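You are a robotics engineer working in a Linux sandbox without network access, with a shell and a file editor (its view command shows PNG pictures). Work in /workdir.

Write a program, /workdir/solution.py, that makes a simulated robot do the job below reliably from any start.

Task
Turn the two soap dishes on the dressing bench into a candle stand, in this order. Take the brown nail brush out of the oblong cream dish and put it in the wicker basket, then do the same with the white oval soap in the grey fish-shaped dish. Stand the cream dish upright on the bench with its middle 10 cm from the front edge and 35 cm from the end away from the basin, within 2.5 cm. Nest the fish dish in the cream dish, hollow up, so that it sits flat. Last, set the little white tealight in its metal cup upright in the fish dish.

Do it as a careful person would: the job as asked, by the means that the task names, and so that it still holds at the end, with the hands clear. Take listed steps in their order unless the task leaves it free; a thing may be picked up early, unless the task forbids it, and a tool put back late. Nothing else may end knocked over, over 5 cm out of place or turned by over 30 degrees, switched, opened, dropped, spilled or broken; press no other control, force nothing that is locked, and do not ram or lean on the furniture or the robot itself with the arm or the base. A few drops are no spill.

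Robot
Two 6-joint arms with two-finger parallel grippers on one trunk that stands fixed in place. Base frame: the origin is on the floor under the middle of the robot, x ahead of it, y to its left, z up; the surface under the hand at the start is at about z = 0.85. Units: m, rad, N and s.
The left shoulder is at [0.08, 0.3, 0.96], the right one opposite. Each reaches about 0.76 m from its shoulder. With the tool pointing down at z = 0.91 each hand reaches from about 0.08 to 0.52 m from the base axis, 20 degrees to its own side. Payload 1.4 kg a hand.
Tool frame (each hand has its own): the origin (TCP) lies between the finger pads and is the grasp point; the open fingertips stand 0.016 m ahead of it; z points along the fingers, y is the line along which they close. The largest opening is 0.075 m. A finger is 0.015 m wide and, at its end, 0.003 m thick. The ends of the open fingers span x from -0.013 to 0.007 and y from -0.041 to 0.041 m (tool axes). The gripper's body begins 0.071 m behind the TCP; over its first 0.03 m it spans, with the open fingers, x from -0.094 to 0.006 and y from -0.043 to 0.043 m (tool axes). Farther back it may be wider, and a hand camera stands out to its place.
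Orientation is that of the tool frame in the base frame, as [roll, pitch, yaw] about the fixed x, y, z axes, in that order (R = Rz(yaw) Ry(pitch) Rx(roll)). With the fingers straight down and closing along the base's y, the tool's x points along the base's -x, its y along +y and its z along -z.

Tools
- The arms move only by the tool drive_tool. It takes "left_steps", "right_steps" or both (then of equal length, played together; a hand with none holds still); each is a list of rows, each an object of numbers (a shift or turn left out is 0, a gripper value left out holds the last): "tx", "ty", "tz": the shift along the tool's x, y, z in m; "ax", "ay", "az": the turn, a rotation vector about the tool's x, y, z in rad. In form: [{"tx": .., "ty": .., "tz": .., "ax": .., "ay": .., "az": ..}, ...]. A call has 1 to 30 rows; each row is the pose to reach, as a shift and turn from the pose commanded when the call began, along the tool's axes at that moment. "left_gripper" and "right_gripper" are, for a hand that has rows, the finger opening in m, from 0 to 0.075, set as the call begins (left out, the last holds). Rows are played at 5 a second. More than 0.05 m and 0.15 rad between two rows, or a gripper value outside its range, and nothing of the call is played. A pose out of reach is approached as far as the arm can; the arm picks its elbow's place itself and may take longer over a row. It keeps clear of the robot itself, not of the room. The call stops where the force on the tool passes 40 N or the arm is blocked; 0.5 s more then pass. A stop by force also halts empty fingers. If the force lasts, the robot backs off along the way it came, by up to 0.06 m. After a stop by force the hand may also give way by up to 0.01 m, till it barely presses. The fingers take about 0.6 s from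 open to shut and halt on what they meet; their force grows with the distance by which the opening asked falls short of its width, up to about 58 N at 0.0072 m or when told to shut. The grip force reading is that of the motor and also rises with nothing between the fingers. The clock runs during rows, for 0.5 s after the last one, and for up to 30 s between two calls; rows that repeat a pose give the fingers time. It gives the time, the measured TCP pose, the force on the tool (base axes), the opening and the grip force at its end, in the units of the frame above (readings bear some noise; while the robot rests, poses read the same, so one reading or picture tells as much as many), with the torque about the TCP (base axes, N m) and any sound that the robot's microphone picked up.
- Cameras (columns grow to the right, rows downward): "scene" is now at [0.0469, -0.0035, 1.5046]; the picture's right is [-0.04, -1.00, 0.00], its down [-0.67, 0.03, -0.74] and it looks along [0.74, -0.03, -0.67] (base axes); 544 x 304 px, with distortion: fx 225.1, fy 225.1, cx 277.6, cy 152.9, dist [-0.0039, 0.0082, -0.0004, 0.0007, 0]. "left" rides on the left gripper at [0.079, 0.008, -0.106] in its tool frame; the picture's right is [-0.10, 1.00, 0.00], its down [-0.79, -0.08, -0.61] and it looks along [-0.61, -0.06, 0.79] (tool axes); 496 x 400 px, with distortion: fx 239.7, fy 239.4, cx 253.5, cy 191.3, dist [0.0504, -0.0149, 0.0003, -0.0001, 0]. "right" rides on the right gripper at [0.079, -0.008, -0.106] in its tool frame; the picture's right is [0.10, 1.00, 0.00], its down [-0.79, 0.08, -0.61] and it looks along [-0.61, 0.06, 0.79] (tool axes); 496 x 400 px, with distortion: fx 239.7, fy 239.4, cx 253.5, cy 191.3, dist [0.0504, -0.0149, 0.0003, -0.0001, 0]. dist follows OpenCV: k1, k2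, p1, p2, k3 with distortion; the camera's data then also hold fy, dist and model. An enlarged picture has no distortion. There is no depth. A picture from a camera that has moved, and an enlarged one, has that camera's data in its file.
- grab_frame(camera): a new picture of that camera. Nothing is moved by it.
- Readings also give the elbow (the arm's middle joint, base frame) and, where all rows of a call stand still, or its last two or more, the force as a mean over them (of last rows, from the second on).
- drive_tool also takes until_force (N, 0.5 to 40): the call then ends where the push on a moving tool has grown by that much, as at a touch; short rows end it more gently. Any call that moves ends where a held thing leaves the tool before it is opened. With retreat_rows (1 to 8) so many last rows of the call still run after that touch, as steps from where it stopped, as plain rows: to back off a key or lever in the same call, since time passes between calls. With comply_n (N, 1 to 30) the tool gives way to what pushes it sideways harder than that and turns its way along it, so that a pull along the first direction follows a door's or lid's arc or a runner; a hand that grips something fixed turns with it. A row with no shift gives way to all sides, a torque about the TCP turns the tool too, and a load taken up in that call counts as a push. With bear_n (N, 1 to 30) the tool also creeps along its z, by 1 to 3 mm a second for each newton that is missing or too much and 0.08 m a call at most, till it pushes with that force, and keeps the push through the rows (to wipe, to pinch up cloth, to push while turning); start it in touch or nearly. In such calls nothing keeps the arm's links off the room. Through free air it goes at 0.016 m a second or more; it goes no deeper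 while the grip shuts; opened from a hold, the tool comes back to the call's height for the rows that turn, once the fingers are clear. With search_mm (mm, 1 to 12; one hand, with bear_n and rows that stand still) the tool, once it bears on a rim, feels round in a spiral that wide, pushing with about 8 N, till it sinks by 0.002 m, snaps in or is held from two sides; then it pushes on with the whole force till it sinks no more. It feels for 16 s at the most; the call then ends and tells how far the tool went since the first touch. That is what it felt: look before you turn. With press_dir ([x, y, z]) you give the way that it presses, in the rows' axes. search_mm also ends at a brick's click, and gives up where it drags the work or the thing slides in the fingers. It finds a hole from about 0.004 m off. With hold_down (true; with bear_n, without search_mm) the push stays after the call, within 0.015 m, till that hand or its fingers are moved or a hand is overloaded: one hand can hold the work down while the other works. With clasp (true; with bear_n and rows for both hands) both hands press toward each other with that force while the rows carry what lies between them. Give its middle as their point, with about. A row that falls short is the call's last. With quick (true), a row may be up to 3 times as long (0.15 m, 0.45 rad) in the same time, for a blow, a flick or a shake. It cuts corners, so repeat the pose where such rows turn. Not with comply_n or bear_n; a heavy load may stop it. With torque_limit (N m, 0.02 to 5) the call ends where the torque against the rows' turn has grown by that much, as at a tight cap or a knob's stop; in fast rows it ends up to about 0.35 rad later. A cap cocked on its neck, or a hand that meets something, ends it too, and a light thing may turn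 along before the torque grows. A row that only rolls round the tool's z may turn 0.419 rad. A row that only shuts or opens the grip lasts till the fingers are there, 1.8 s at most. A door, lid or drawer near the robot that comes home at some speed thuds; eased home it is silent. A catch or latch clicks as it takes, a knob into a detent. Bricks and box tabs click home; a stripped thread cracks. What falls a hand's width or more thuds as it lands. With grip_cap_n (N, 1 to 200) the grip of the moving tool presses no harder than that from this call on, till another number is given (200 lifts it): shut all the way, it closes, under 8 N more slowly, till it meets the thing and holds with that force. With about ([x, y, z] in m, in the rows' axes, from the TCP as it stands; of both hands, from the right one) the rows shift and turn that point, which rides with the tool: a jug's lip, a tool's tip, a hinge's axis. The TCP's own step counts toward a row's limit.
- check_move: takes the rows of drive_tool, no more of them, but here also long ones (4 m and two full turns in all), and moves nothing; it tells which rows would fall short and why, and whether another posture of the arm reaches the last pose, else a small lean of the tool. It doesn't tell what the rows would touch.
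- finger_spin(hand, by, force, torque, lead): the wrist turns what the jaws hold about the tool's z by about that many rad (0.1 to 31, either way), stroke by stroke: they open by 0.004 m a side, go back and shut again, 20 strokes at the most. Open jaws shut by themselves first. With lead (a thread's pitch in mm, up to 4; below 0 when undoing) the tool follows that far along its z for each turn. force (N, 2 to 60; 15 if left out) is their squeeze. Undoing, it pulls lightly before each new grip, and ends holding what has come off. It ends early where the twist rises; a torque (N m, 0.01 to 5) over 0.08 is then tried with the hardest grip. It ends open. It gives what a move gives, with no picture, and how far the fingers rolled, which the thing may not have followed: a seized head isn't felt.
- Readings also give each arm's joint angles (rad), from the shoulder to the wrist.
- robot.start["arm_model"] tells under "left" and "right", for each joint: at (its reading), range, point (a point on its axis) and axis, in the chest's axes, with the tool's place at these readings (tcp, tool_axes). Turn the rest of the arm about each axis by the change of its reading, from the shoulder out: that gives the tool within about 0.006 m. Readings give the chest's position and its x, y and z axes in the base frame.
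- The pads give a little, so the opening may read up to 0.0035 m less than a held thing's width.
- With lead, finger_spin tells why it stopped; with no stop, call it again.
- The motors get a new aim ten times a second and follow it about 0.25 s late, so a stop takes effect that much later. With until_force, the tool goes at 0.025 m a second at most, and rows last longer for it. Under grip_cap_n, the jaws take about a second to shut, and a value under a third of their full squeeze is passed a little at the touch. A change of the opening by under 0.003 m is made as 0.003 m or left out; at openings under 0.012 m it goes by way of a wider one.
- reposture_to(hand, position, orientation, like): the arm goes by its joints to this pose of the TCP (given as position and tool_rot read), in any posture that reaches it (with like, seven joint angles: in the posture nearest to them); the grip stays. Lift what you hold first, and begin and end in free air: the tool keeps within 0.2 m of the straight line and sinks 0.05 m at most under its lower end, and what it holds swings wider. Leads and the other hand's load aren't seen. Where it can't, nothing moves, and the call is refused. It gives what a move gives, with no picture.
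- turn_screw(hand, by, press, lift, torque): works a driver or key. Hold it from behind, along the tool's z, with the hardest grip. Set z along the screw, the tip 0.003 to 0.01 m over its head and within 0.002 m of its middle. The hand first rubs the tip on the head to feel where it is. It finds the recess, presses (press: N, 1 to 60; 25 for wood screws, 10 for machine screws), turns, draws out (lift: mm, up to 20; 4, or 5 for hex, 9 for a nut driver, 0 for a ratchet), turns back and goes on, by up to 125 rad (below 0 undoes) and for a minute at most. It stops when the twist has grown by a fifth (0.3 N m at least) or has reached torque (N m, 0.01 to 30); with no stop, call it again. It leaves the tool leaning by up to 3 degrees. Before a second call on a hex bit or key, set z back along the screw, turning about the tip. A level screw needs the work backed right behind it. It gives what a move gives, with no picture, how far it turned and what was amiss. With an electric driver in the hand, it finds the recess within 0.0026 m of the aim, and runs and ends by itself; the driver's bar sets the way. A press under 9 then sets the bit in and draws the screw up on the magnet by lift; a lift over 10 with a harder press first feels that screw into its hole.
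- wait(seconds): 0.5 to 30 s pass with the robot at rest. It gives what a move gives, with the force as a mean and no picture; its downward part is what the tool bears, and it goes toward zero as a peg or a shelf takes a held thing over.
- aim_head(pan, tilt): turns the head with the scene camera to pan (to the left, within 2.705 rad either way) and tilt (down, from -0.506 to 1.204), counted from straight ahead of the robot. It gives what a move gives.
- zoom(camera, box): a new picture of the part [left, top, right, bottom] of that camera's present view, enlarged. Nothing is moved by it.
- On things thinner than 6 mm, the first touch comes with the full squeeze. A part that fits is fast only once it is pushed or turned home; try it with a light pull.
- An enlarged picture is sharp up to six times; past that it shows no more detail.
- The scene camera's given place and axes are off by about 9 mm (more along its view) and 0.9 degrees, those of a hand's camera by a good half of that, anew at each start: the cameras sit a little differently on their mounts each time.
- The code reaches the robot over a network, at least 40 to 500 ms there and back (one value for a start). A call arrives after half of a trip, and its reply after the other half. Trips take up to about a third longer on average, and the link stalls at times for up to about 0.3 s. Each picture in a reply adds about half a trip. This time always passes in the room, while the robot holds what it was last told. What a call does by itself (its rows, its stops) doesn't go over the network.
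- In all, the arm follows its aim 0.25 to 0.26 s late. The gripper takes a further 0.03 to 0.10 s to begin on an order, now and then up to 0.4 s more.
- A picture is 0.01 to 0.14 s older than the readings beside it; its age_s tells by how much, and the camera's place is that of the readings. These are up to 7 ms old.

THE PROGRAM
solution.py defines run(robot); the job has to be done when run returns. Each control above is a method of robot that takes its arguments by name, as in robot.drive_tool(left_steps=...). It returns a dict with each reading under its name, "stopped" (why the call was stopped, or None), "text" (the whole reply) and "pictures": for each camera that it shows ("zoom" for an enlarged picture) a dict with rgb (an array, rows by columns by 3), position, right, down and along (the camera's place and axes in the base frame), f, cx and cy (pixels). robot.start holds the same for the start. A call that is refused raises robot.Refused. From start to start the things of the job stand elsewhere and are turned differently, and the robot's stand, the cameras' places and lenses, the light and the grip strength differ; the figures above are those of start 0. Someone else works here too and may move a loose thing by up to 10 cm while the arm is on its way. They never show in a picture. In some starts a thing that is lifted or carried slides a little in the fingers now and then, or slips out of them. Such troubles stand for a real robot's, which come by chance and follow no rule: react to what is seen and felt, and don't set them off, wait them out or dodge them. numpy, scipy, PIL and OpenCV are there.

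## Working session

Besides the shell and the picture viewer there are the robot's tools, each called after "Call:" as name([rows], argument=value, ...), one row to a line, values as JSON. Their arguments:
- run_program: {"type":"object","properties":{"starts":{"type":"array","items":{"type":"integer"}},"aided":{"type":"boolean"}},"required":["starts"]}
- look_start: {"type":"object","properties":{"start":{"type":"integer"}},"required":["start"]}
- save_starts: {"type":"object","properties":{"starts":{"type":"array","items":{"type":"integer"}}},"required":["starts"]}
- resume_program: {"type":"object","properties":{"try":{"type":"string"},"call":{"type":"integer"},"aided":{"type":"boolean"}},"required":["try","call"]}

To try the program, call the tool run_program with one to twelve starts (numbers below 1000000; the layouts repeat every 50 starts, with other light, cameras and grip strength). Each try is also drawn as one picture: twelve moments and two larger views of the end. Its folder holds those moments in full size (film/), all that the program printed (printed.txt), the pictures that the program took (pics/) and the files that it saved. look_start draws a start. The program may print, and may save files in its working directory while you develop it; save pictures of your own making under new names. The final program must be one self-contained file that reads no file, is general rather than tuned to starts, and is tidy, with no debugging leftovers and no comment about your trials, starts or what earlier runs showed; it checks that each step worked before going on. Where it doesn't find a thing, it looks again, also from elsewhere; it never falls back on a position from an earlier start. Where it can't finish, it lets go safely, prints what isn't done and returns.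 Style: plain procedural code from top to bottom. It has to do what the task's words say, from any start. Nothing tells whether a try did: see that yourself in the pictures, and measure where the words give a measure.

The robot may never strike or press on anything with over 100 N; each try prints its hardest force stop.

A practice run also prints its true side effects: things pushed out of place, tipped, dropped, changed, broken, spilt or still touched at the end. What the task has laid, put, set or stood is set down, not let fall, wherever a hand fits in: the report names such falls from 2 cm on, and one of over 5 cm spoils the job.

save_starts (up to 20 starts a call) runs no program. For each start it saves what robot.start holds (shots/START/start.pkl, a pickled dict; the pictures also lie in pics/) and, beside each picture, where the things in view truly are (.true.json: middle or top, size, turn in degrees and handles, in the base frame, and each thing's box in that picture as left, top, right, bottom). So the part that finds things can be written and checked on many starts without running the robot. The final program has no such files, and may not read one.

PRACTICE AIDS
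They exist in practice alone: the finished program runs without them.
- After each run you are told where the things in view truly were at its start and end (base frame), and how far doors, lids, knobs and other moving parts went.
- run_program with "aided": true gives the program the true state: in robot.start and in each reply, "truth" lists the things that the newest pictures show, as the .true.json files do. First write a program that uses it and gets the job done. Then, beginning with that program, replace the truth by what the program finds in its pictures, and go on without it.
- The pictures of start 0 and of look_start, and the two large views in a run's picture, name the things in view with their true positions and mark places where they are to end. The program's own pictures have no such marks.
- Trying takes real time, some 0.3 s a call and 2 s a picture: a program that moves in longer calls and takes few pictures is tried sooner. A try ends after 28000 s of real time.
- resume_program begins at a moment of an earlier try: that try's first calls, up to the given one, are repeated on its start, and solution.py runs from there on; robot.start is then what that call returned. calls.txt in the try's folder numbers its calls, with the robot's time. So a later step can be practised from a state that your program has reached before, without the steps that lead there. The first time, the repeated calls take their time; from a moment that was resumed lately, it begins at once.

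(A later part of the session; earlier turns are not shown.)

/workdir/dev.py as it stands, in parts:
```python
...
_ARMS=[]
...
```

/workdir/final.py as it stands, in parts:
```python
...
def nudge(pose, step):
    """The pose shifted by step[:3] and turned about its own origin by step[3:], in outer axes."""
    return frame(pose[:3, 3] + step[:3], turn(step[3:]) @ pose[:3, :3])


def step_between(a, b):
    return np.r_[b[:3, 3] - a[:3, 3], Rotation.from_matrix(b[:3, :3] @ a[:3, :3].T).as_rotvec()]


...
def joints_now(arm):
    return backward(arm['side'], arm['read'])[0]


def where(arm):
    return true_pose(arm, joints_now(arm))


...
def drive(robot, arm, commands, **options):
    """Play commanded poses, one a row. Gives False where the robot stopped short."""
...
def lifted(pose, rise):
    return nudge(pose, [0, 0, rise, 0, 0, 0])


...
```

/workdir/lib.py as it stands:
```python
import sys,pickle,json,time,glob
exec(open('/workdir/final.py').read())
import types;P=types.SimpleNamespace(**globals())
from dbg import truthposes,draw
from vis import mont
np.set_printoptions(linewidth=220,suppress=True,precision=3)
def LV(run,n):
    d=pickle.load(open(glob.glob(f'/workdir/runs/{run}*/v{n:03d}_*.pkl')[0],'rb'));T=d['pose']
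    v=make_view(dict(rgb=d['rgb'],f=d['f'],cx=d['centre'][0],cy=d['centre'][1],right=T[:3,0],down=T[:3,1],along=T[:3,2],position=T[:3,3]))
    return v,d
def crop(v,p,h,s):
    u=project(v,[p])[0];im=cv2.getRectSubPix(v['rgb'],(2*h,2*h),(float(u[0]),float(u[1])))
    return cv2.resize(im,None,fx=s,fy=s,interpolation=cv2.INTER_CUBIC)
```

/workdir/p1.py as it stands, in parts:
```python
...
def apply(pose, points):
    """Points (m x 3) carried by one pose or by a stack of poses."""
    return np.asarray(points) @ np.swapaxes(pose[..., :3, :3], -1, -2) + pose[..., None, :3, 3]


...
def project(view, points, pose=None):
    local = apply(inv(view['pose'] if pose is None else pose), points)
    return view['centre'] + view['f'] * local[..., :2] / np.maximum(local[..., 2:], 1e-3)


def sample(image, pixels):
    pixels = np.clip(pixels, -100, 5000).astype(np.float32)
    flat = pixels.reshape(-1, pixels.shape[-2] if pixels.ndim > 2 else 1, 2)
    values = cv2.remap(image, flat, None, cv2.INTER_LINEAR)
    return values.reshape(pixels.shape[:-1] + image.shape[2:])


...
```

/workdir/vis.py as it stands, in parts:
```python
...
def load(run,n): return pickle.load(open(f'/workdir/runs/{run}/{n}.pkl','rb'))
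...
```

View /workdir/pics/fr.png

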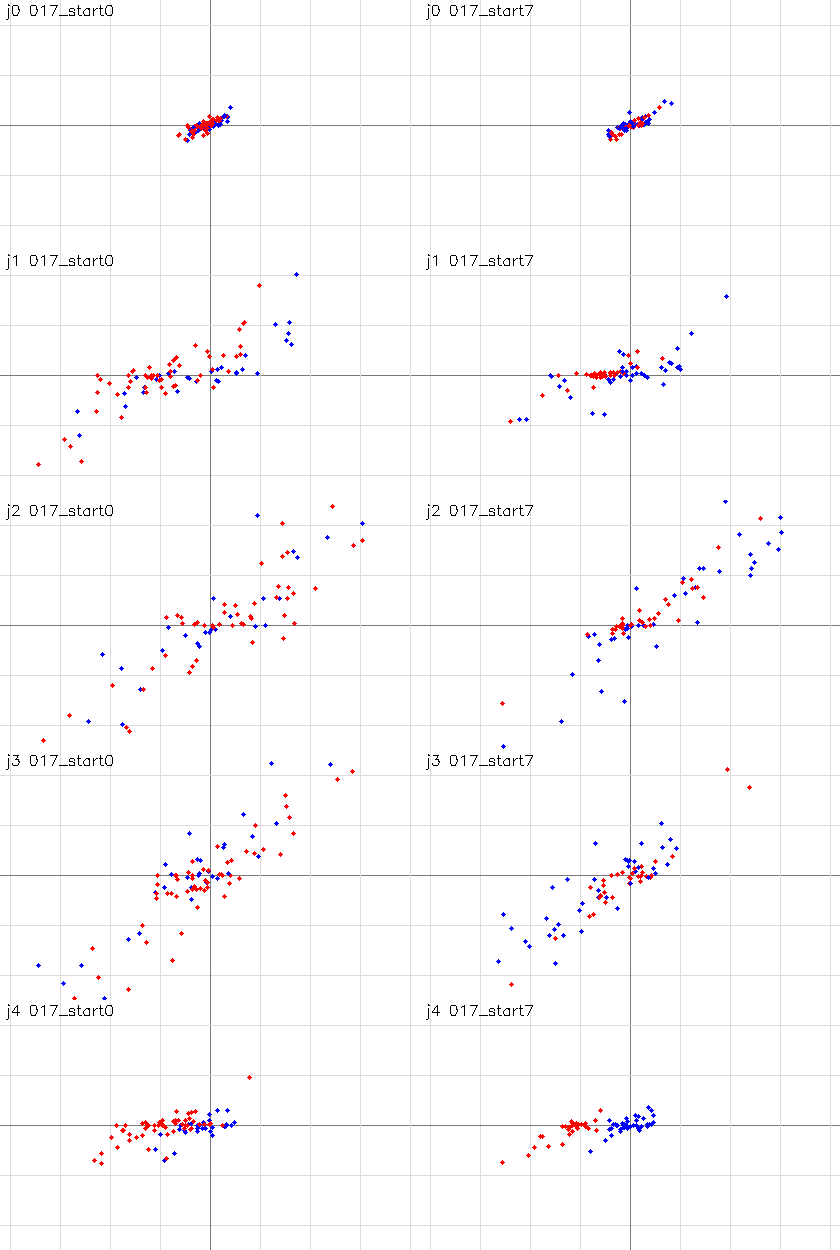

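```bash
cd /workdir; cat > e1.py <<'E'

def _load(run,n):
    s=_pk.load(open('/workdir/runs/%s/s%03d.pkl'%(run,n),'rb'));_ARMS.extend(s['arms']);_S['head']=s['head'];_S['n']=n;return s['arms'],s['head'],s['world']
def _run0(robot):
    arms,head,world=_load('017_start0',138);arm=arms[0]
    base=lifted(arm['command'],0.012);ref=lifted(arm['read'],0.012)
    def go(offs,tag=None):
        drive(robot,arm,[nudge(base,np.r_[np.array(o)/1000,0,0,0]) for o in offs])
        if tag: print(tag,offs[-1],'at',step_between(ref,arm['read'])*np.repeat([1000,57.3],3),np.round(np.degrees(joints_now(arm))[1:4],2).tolist())
    for dx in (0,0,0,1,2,-1,-2,0):
        go([(dx,0,5),(dx,0,10),(dx,0,14),(dx,0,14)]);go([(dx,0,z) for z in (11,8,5,2,0,0,0)],'rep')
    for i in range(3): go([(0,0,0)]*5,'hold')
    for dx in (1,2,3,4,5,6,5,4,3,2,1,0,-1,-2,-3,-4): go([(dx,0,0)]*2,'x')
    for dx in (0,1,2,3,2,1,0,-1,-2):
        go([(dx+a,0,0) for a in (7,7,-6,-6,5,5,-4,-4,3,3,-2,-2,0,0)],'dith')
    go([(0,0,5),(0,0,10),(0,0,14),(0,0,14)])
    for z in (10,8,6,5,4,3,2,1,0,-1,-2,-3,-2,-1,0,1,2,3,4,5,6,7,8,9,10): go([(0,0,z)]*2,'z')
E
cat final.py dev.py e1.py > solution.py
```

```text
(no output)
```

Call:
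resume_program(try="017_start0", call=138, aided=true)

```text
start 0: the program ran to its end; ended at 431 s after 70 calls; force stops 0; side effects: spa dish is still touched; picture: runs/018_start0/film.png
truly, at the start (base frame, m): worn nail brush middle [0.51, -0.08, 0.876], turned 180.0 degrees; guest basket top [0.7, 0.06, 0.858], turned -90.0 degrees; guest soap middle [0.51, 0.2, 0.871], turned -180.0 degrees; soap dish middle [0.51, -0.08, 0.862], turned 180.0 degrees; dressing bench top top [0.79, -0.36, 0.85], turned -180.0 degrees; fish soap dish middle [0.499, 0.2, 0.865], turned 180.0 degrees; soap dish top [0.51, -0.08, 0.86], turned 180.0 degrees; tealight middle [0.523, -0.244, 0.858], turned 121.0 degrees; spa dish top [0.51, 0.2, 0.854], turned 180.0 degrees; bench top left drawer middle [0.624, 0.171, 0.634], slid to 0.0 (shut 0.0, open 0.43); guest basket middle [0.7, 0.06, 0.9], turned -90.0 degrees; comb middle [0.79, -0.49, 0.852], turned 174.0 degrees; face cloth middle [0.839, -0.266, 0.853], its own corners [[0.997, -0.111, 0.853], [0.695, -0.108, 0.853], [0.687, -0.412, 0.853], [0.989, -0.414, 0.853]], 100% lying open; linen cupboard left door middle [0.434, -0.205, 0.449], turned to 0.0 degrees (shut 0.0, open 100.0)
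truly, at the end (base frame, m): worn nail brush middle [0.741, 0.107, 0.871], turned 144.0 degrees; guest basket top [0.731, 0.056, 0.858], turned -113.0 degrees; guest soap middle [0.746, 0.029, 0.875], turned 110.0 degrees; soap dish middle [0.499, 0.06, 0.862], turned 177.0 degrees; dressing bench top top [0.79, -0.36, 0.85], turned -180.0 degrees; fish soap dish middle [0.489, 0.056, 0.914], turned 177.0 degrees; soap dish top [0.499, 0.06, 0.86], turned 177.0 degrees; tealight middle [0.523, -0.244, 0.858], turned 121.0 degrees; spa dish top [0.5, 0.056, 0.904], turned 177.0 degrees; guest basket middle [0.731, 0.056, 0.9], turned -113.0 degrees; bench top left drawer middle [0.624, 0.171, 0.634], slid to 0.0 (shut 0.0, open 0.43)
truly, parts that move: bench top left drawer slides from 0 (shut) to 430 (open) mm: 0 at the start, 0 to 0 on the way, 0 at the end; linen cupboard left door turns from 0 (shut) to 100 (open) degrees: 0 at the start, 0 to 0 on the way, 0 at the end; towel warmer door turns from 0 (shut) to 110 (open) degrees: 0 at the start, 0 to 0 on the way, 0 at the end
at [-3.6 -0.5 -0.2  0.1  0.3 -0.3] [53.54, 42.36, 74.06]
x (-4, 0, 0) at [-4.9 -0.5 -0.3  0.1  0.3 -0.3] [52.98, 43.43, 73.54]
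dith (0, 0, 0) at [-1.6 -1.1  1.5 -0.1 -0.1 -0.2] [53.77, 41.57, 74.18]
dith (1, 0, 0) at [-0.6  0.3  2.7 -0.1 -0.1 -0.2] [54.15, 40.58, 74.85]
dith (2, 0, 0) at [ 1.3 -1.4  5.  -0.2 -0.5 -0.4] [54.74, 38.95, 75.49]
dith (3, 0, 0) at [ 0.4 -0.9  0.8 -0.1  0.  -0.4] [54.96, 39.5, 75.25]
dith (2, 0, 0) at [ 2.  -0.9  4.7 -0.2 -0.6 -0.4] [54.88, 38.75, 75.52]
dith (1, 0, 0) at [-2.1 -0.4 -0.5 -0.   0.3 -0.4] [54.19, 41.27, 74.54]
dith (0, 0, 0) at [-0.5 -1.   4.8 -0.3 -0.7 -0.3] [53.38, 41.53, 74.03]
dith (-1, 0, 0) at [-1.9 -0.6  3.5 -0.2 -0.6 -0.2] [52.88, 42.74, 73.45]
dith (-2, 0, 0) at [-5.7 -0.2 -0.1  0.1  0.5 -0.3] [52.97, 43.41, 73.78]
z (0, 0, 10) at [-2.8 -0.6 11.1 -0.1  0.1 -0.2] [54.38, 38.22, 77.14]
z (0, 0, 8) at [-2.8 -1.   8.8 -0.1  0.2 -0.3] [54.37, 38.78, 76.66]
z (0, 0, 6) at [-3.1 -0.5  4.8 -0.   0.4 -0.2] [54.21, 40.0, 75.81]
z (0, 0, 5) at [-3.3 -0.6  4.7 -0.   0.4 -0.2] [54.12, 40.2, 75.7]
z (0, 0, 4) at [-3.  -0.9  5.2 -0.1  0.2 -0.3] [53.95, 40.39, 75.47]
z (0, 0, 3) at [-2.7 -0.5  5.2 -0.1  0.2 -0.3] [54.04, 40.22, 75.57]
z (0, 0, 2) at [-2.5 -0.1  5.4 -0.1  0.2 -0.3] [54.11, 40.05, 75.69]
z (0, 0, 1) at [-1.8 -0.3  5.1 -0.1  0.  -0.2] [54.02, 40.27, 75.34]
z (0, 0, 0) at [-0.8 -1.3  4.7 -0.2 -0.3 -0.3] [54.1, 40.22, 75.04]
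z (0, 0, -1) at [-1.9 -0.3  1.2 -0.1  0.2 -0.2] [54.11, 41.02, 74.73]
z (0, 0, -2) at [-1.3 -0.2 -1.1 -0.1  0.2 -0.2] [54.21, 41.36, 74.3]
z (0, 0, -3) at [-1.3 -0.4 -1.1 -0.1  0.2 -0.2] [54.23, 41.32, 74.32]
z (0, 0, -2) at [-1.8 -0.9 -1.3 -0.1  0.2 -0.3] [54.13, 41.55, 74.2]
z (0, 0, -1) at [-0.9 -0.3  0.9 -0.1  0.  -0.2] [54.12, 41.06, 74.47]
z (0, 0, 0) at [-0.6 -1.   2.2 -0.2 -0.2 -0.3] [54.18, 40.65, 74.66]
z (0, 0, 1) at [-1.1 -0.5  2.9 -0.2 -0.1 -0.2] [53.95, 40.94, 74.62]
z (0, 0, 2) at [-0.4 -1.1  8.3 -0.3 -0.5 -0.3] [53.98, 39.63, 75.47]
z (0, 0, 3) at [-0.3 -1.4  8.5 -0.3 -0.5 -0.3] [54.08, 39.4, 75.59]
z (0, 0, 4) at [-1.5 -1.4  8.4 -0.2 -0.4 -0.3] [53.85, 39.84, 75.54]
z (0, 0, 5) at [-1.4 -0.8  8.6 -0.2 -0.4 -0.3] [53.84, 39.8, 75.61]
z (0, 0, 6) at [-1.1 -0.9 11.1 -0.3 -0.6 -0.3] [53.76, 39.38, 75.88]
z (0, 0, 7) at [-0.9 -0.5 14.  -0.4 -0.8 -0.2] [53.64, 38.95, 76.24]
z (0, 0, 8) at [-0.5 -1.3 17.1 -0.5 -1.  -0.3] [53.76, 38.01, 76.78]
z (0, 0, 9) at [-0.5 -1.3 17.1 -0.5 -1.  -0.3] [53.76, 38.01, 76.78]
z (0, 0, 10) at [-0.7 -1.1 20.  -0.5 -1.2 -0.3] [53.72, 37.39, 77.32]
```

```bash
cd /workdir; head -28 runs/018_start0/printed.txt
```

```text
rep (0, 0, 0) at [-0.9 -0.4 -0.4  0.1  0.2 -0.2] [54.5, 40.63, 74.75]
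rep (0, 0, 0) at [-1.3 -0.1 -1.2  0.1  0.4 -0.2] [54.55, 40.74, 74.77]
rep (0, 0, 0) at [-1.7 -0.5  1.1  0.1  0.2 -0.3] [54.23, 40.78, 74.84]
rep (1, 0, 0) at [ 0.1 -0.5  3.   0.  -0.  -0.2] [54.81, 39.25, 75.6]
rep (2, 0, 0) at [ 1.3 -0.9 -1.7  0.1  0.5 -0.2] [56.08, 37.99, 76.1]
rep (-1, 0, 0) at [-1.7 -0.8 -0.9  0.1  0.4 -0.3] [54.55, 40.66, 74.85]
rep (-2, 0, 0) at [-3.1 -0.8  0.4  0.1  0.3 -0.3] [53.9, 41.57, 74.52]
rep (0, 0, 0) at [-1.2 -0.3  0.4  0.1  0.4 -0.2] [54.78, 39.94, 75.36]
hold (0, 0, 0) at [-1.2 -0.3  0.5  0.1  0.4 -0.2] [54.78, 39.9, 75.39]
hold (0, 0, 0) at [-1.2 -0.3  0.5  0.1  0.4 -0.2] [54.78, 39.9, 75.39]
hold (0, 0, 0) at [-1.3 -0.3  0.6  0.1  0.3 -0.2] [54.53, 40.35, 75.08]
x (1, 0, 0) at [-1.5 -0.5  0.5  0.1  0.4 -0.2] [54.67, 40.12, 75.27]
x (2, 0, 0) at [-0.6 -0.1  1.5  0.   0.1 -0.2] [54.53, 40.13, 75.12]
x (3, 0, 0) at [ 1.2 -0.2  5.3 -0.2 -0.5 -0.2] [54.44, 39.44, 75.28]
x (4, 0, 0) at [ 3.6 -1.5 11.  -0.4 -1.2 -0.2] [54.91, 37.23, 76.3]
x (5, 0, 0) at [ 4.3 -1.7 10.9 -0.4 -1.3 -0.2] [55.05, 36.99, 76.29]
x (6, 0, 0) at [ 6.8 -2.3 11.6 -0.4 -1.3 -0.2] [56.62, 33.87, 77.85]
x (5, 0, 0) at [ 5.9 -2.   8.9 -0.3 -0.9 -0.2] [56.63, 34.5, 77.61]
x (4, 0, 0) at [ 4.  -1.5  3.7 -0.1 -0.1 -0.2] [56.75, 35.48, 77.32]
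x (3, 0, 0) at [ 2.  -1.5 -0.9  0.1  0.4 -0.3] [56.45, 37.1, 76.53]
x (2, 0, 0) at [ 1.9 -1.3  0.   0.1  0.3 -0.3] [56.21, 37.33, 76.43]
x (1, 0, 0) at [ 0.7 -1.5 -0.3  0.1  0.3 -0.3] [55.6, 38.55, 75.8]
x (0, 0, 0) at [-1.1 -1.3 -0.2  0.1  0.3 -0.3] [54.72, 40.18, 75.04]
x (-1, 0, 0) at [-1.2 -1.3 -0.3  0.1  0.3 -0.3] [54.67, 40.3, 74.97]
x (-2, 0, 0) at [-3.4 -0.4 -0.1  0.1  0.3 -0.3] [53.58, 42.26, 74.1]
x (-3, 0, 0) at [-3.6 -0.5 -0.2  0.1  0.3 -0.3] [53.54, 42.36, 74.06]
x (-4, 0, 0) at [-4.9 -0.5 -0.3  0.1  0.3 -0.3] [52.98, 43.43, 73.54]
dith (0, 0, 0) at [-1.6 -1.1  1.5 -0.1 -0.1 -0.2] [53.77, 41.57, 74.18]
```

```bash
cd /workdir; grep -h '!!' runs/009*/log.txt runs/010*/log.txt | cut -c1-150; for r in 009_start3 010_start0 010_start12 010_start14 010_start7; do echo $r; grep -B2 -A4 '!!' runs/$r/log.txt | sed 's/  */ /g' | cut -c1-210 | head -24; done > a.txt; wc a.txt; head -60 a.txt
cat > t21.py <<'E'
from lib import *
ims=[]
v,d=LV('017_start0',66);ims.append(v['rgb'])
import glob
f=sorted(glob.glob('runs/017_start7/v0[5-7]*'));print(f)
v,d=LV('017_start7',66 if 'runs/017_start7/v066_left.pkl' in f else int(f[-3].split('/v')[1][:3]));ims.append(v['rgb'])
a=np.hstack(ims)
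hs=[]
for run,n in (('017_start0',46),('017_start0',85),('017_start7',int([x for x in sorted(glob.glob('runs/017_start7/v*head*'))][2].split('/v')[1][:3]))):
    v,d=LV(run,n);hs.append(crop(v,d['world']['basket'][:3,3]+[0,0,0.04],110,1.5))
b=np.hstack(hs);b=np.pad(b,((0,0),(0,a.shape[1]-b.shape[1]),(0,0)))
cv2.imwrite('pics/bk.png',np.vstack([a,b])[...,::-1])
E
python3 t21.py
```

```text
[52 124s] !! drive_tool stopped in row 8 (left hand): the held thing left the tool; the commanded pose is now the measured one []
[73 173s] !! drive_tool stopped in row 4 (right hand): the held thing left the tool; the commanded pose is now the measured one []
[156 284/551] !! drive_tool stopped in row 8 (right hand): the held thing left the tool; the commanded pose is now the measured one []
  27  455 2589 a.txt
009_start3
[49 114s] shut 0.0452 18.4
[50 116s] PICK soap True 0.0452
[52 124s] !! drive_tool stopped in row 8 (left hand): the held thing left the tool; the commanded pose is now the measured one []
[52 124s] down left False (641.9 91.5 888.2 y-174 l140.1) miss [ 0.9 1.9 22.9 0.1 0.3 0.2] lag [0. 0. 0.] F [-10.0, 3.4, -3.0]
[52 124s] PUT False 0.0076
[61 145s] survey ['basket', 'cream', 'fish', 'soap', 'tealight'] bas(673.0 133.2 850.0 y90 l0.0) cre(462.3 -73.8 850.0 y1 l0.0) fis(457.3 205.5 850.0 y0 l0.0) tea(634.5 -59.1 850.0 y-0 l0.0) ben(342.8 413.0 850
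[61 145s] cre [0.46, -0.079, 0.862] y180.0 t0 | fis [0.449, 0.2, 0.865] y180.0 t0 | bru [0.664, 0.192, 0.871] y175.0 t0 | soa [0.668, 0.062, 0.875] y-165.0 t21 | tea [0.635, -0.068, 0.858] y-48.0 t0
--
[71 169s] down right True (459.5 -118.7 879.6 y180 l164.4) miss [-0.2 -0.5 -1.5 -0. 0.2 -0. ] lag [-0.6 2.7 2.1] F [-5.0, -1.3, -1.1]
[72 171s] shut 0.0034 50.0
[73 173s] !! drive_tool stopped in row 4 (right hand): the held thing left the tool; the commanded pose is now the measured one []
[73 173s] PICK cream False 0.0
[80 185s] survey ['basket', 'cream', 'fish', 'soap', 'tealight'] bas(673.1 133.2 850.0 y90 l0.0) fis(457.3 205.6 850.0 y0 l0.0) tea(634.5 -59.1 850.0 y-0 l0.0) ben(342.8 413.0 850.0 y1 l0.0) bru(659.8 196.8 858
[80 185s] cre [0.458, -0.078, 0.862] y179.0 t0 | fis [0.449, 0.2, 0.865] y180.0 t0 | bru [0.664, 0.192, 0.871] y175.0 t0 | soa [0.668, 0.062, 0.875] y-165.0 t21 | tea [0.635, -0.068, 0.858] y-48.0 t0
[83 198s] look left tcp (442.0 253.4 954.3 y-177 l161.9) corr [ 1.3 2.8 -2.8 -0.8 -0.4 -0. ] bas 0.58/0 fis 0.72/1 tea 0.49/1 cre 0.43/1
010_start0
010_start12
010_start14
[155 279/540] look right tcp (398.4 -197.6 878.1 y-155 l167.7) corr [-1.3 -0.3 -0.5 -0.1 0.1 0.1] bas 0.68/1 ben 0.05/0 cre 0.09/0 fis 0.42/1
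[155 279/540] held [0. 0. 0. 0. 0. 0.] (401.5 -196.1 860.2 y0 l1.4) tealight true [0.412, -0.196, 0.871] yaw -112.0 tilt 1 foot 0.862
[156 284/551] !! drive_tool stopped in row 8 (right hand): the held thing left the tool; the commanded pose is now the measured one []
[156 284/551] PUT False 0.0068
[165 295/577] survey bas(602.2 89.6 850.0 y88) ben(290.0 412.0 850.0 y-0) soa(574.6 53.0 850.0 y5) fis(390.4 65.3 860.0 y-2) tea(423.8 -133.1 850.0 y-0)
[165 295/577] cre [0.398, 0.065, 0.862] y179.0 t0 | fis [0.391, 0.066, 0.877] y178.0 t6 | bru [0.598, 0.151, 0.871] y-180.0 t0 | soa [0.578, 0.05, 0.875] y-173.0 t0 | tea [0.434, -0.135, 0.858] y-54.0 t0
[167 306/594] look right tcp (445.1 -177.5 918.7 y125 l172.3) corr [-0. 0.1 -0.3 -0. -0. -0. ] tea 0.89/0
010_start7
['runs/017_start7/v053_left.pkl', 'runs/017_start7/v060_left.pkl', 'runs/017_start7/v065_left.pkl', 'runs/017_start7/v070_left.pkl']
```

View /workdir/pics/bk.png

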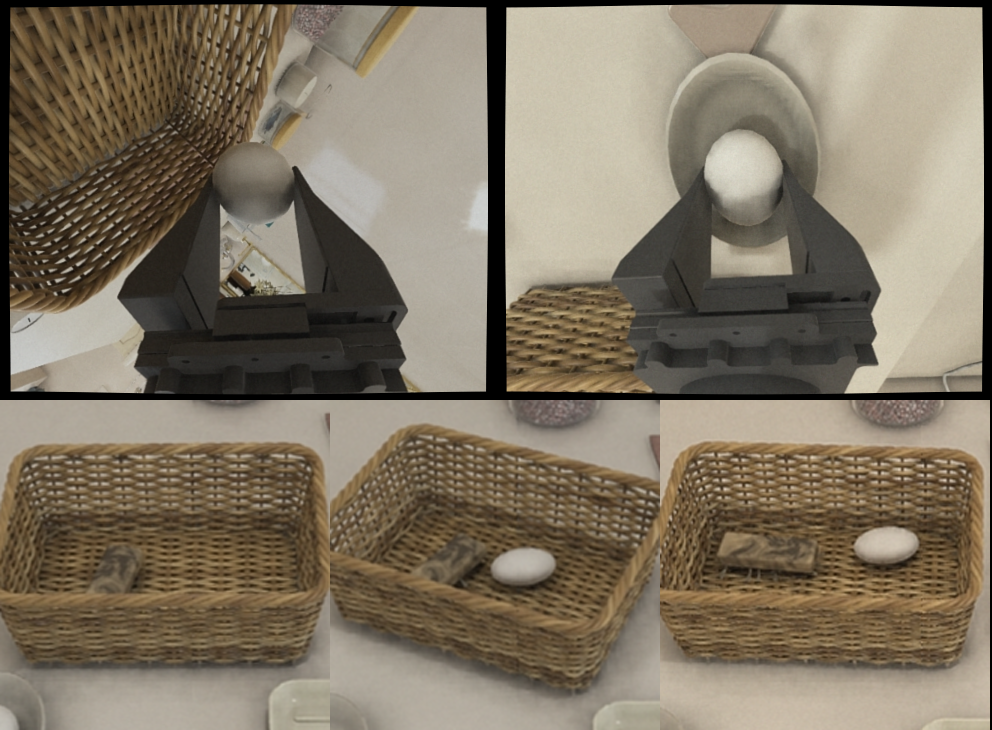

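```bash
cd /workdir; cat > t22.py <<'E'
from lib import *
rows=[]
for f in sorted(glob.glob('runs/01[07]*/v*_head.pkl')):
    run,n=f.split('/')[1],int(f.split('/v')[1][:3])
    if len([r for r in rows if r[0]==run])>=3: continue
    v,d=LV(run,n);B=d['world']['basket']
    grid=np.dstack(np.meshgrid(np.arange(-0.125,0.125,0.002),np.arange(-0.085,0.085,0.002),[0.03],indexing='ij'))
    m=sample(v['maps'],project(v,apply(B,grid)))
    soft=cv2.blur(m,(9,9));rough=cv2.blur(np.abs(m[...,0]-cv2.blur(m[...,0],(5,5))),(9,9))
    med=np.median(soft,(0,1));r=rough/np.median(rough);w=soft[...,1]/med[1]
    sc=r+w
    sc2=np.where(soft[...,0]<med[0]+0.35,sc,9)
    print(run,n,'min rough %.2f warm %.2f sum %.2f dark-sum %.2f'%(r.min(),w.min(),sc.min(),sc2.min()),'maxlight %.2f'%(soft[...,0].max()-med[0]),med)
    rgb=sample(v['rgb'],project(v,apply(B,grid)))
    g=lambda a:np.repeat(np.clip(a*160,0,255).astype(np.uint8)[...,None],3,2)
    rows.append((run,np.vstack([rgb,g(r),g(w)])))
cv2.imwrite('pics/bk2.png',np.hstack([r[1] for r in rows])[...,::-1])
E
python3 t22.py
```

```text
Traceback (most recent call last):
  File "/workdir/t22.py", line 6, in <module>
    v,d=LV(run,n);B=d['world']['basket']
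                    ~~~~~~~~~~^^^^^^^^^^
KeyError: 'basket'
```

View /workdir/pics/bk2.png

```text
The path /workdir/pics/bk2.png does not exist. Please provide a valid path.
```

```bash
cd /workdir; sed -i "s/v,d=LV(run,n);B=d\['world'\]\['basket'\]/v,d=LV(run,n);B=d['world'].get('basket')\n    if B is None: print('nobasket',run,n,list(d['world']));continue/" t22.py; python3 t22.py
```

```text
nobasket 010_start0 9 ['cream', 'fish', 'brush', 'soap', 'tealight', 'bench']
010_start12 9 min rough 0.29 warm 0.71 sum 1.28 dark-sum 1.28 maxlight 0.29 [-0.668  0.421  0.062]
010_start12 42 min rough 0.30 warm 0.46 sum 1.00 dark-sum 1.00 maxlight 0.31 [-0.69   0.41   0.059]
010_start12 70 min rough 0.05 warm -0.09 sum -0.04 dark-sum 1.03 maxlight 0.79 [-0.691  0.397  0.057]
010_start14 9 min rough 0.26 warm 0.72 sum 1.23 dark-sum 1.23 maxlight 0.32 [-0.688  0.442  0.066]
010_start14 38 min rough 0.29 warm 0.46 sum 0.85 dark-sum 0.85 maxlight 0.33 [-0.721  0.43   0.062]
010_start14 71 min rough 0.03 warm -0.06 sum -0.04 dark-sum 0.86 maxlight 0.80 [-0.722  0.421  0.059]
010_start7 9 min rough 0.30 warm 0.69 sum 1.30 dark-sum 1.30 maxlight 0.29 [-0.68   0.442  0.066]
017_start0 9 min rough 0.26 warm 0.67 sum 1.21 dark-sum 1.21 maxlight 0.29 [-0.677  0.43   0.063]
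017_start0 46 min rough 0.30 warm 0.47 sum 0.93 dark-sum 0.93 maxlight 0.31 [-0.7    0.415  0.059]
017_start0 85 min rough 0.04 warm -0.08 sum -0.04 dark-sum 0.64 maxlight 0.84 [-0.74   0.409  0.054]
017_start7 9 min rough 0.29 warm 0.71 sum 1.30 dark-sum 1.30 maxlight 0.29 [-0.68   0.441  0.065]
017_start7 45 min rough 0.28 warm 0.48 sum 0.87 dark-sum 0.87 maxlight 0.35 [-0.71   0.419  0.058]
017_start7 85 min rough 0.04 warm -0.07 sum -0.02 dark-sum 0.58 maxlight 0.78 [-0.709  0.396  0.055]
```

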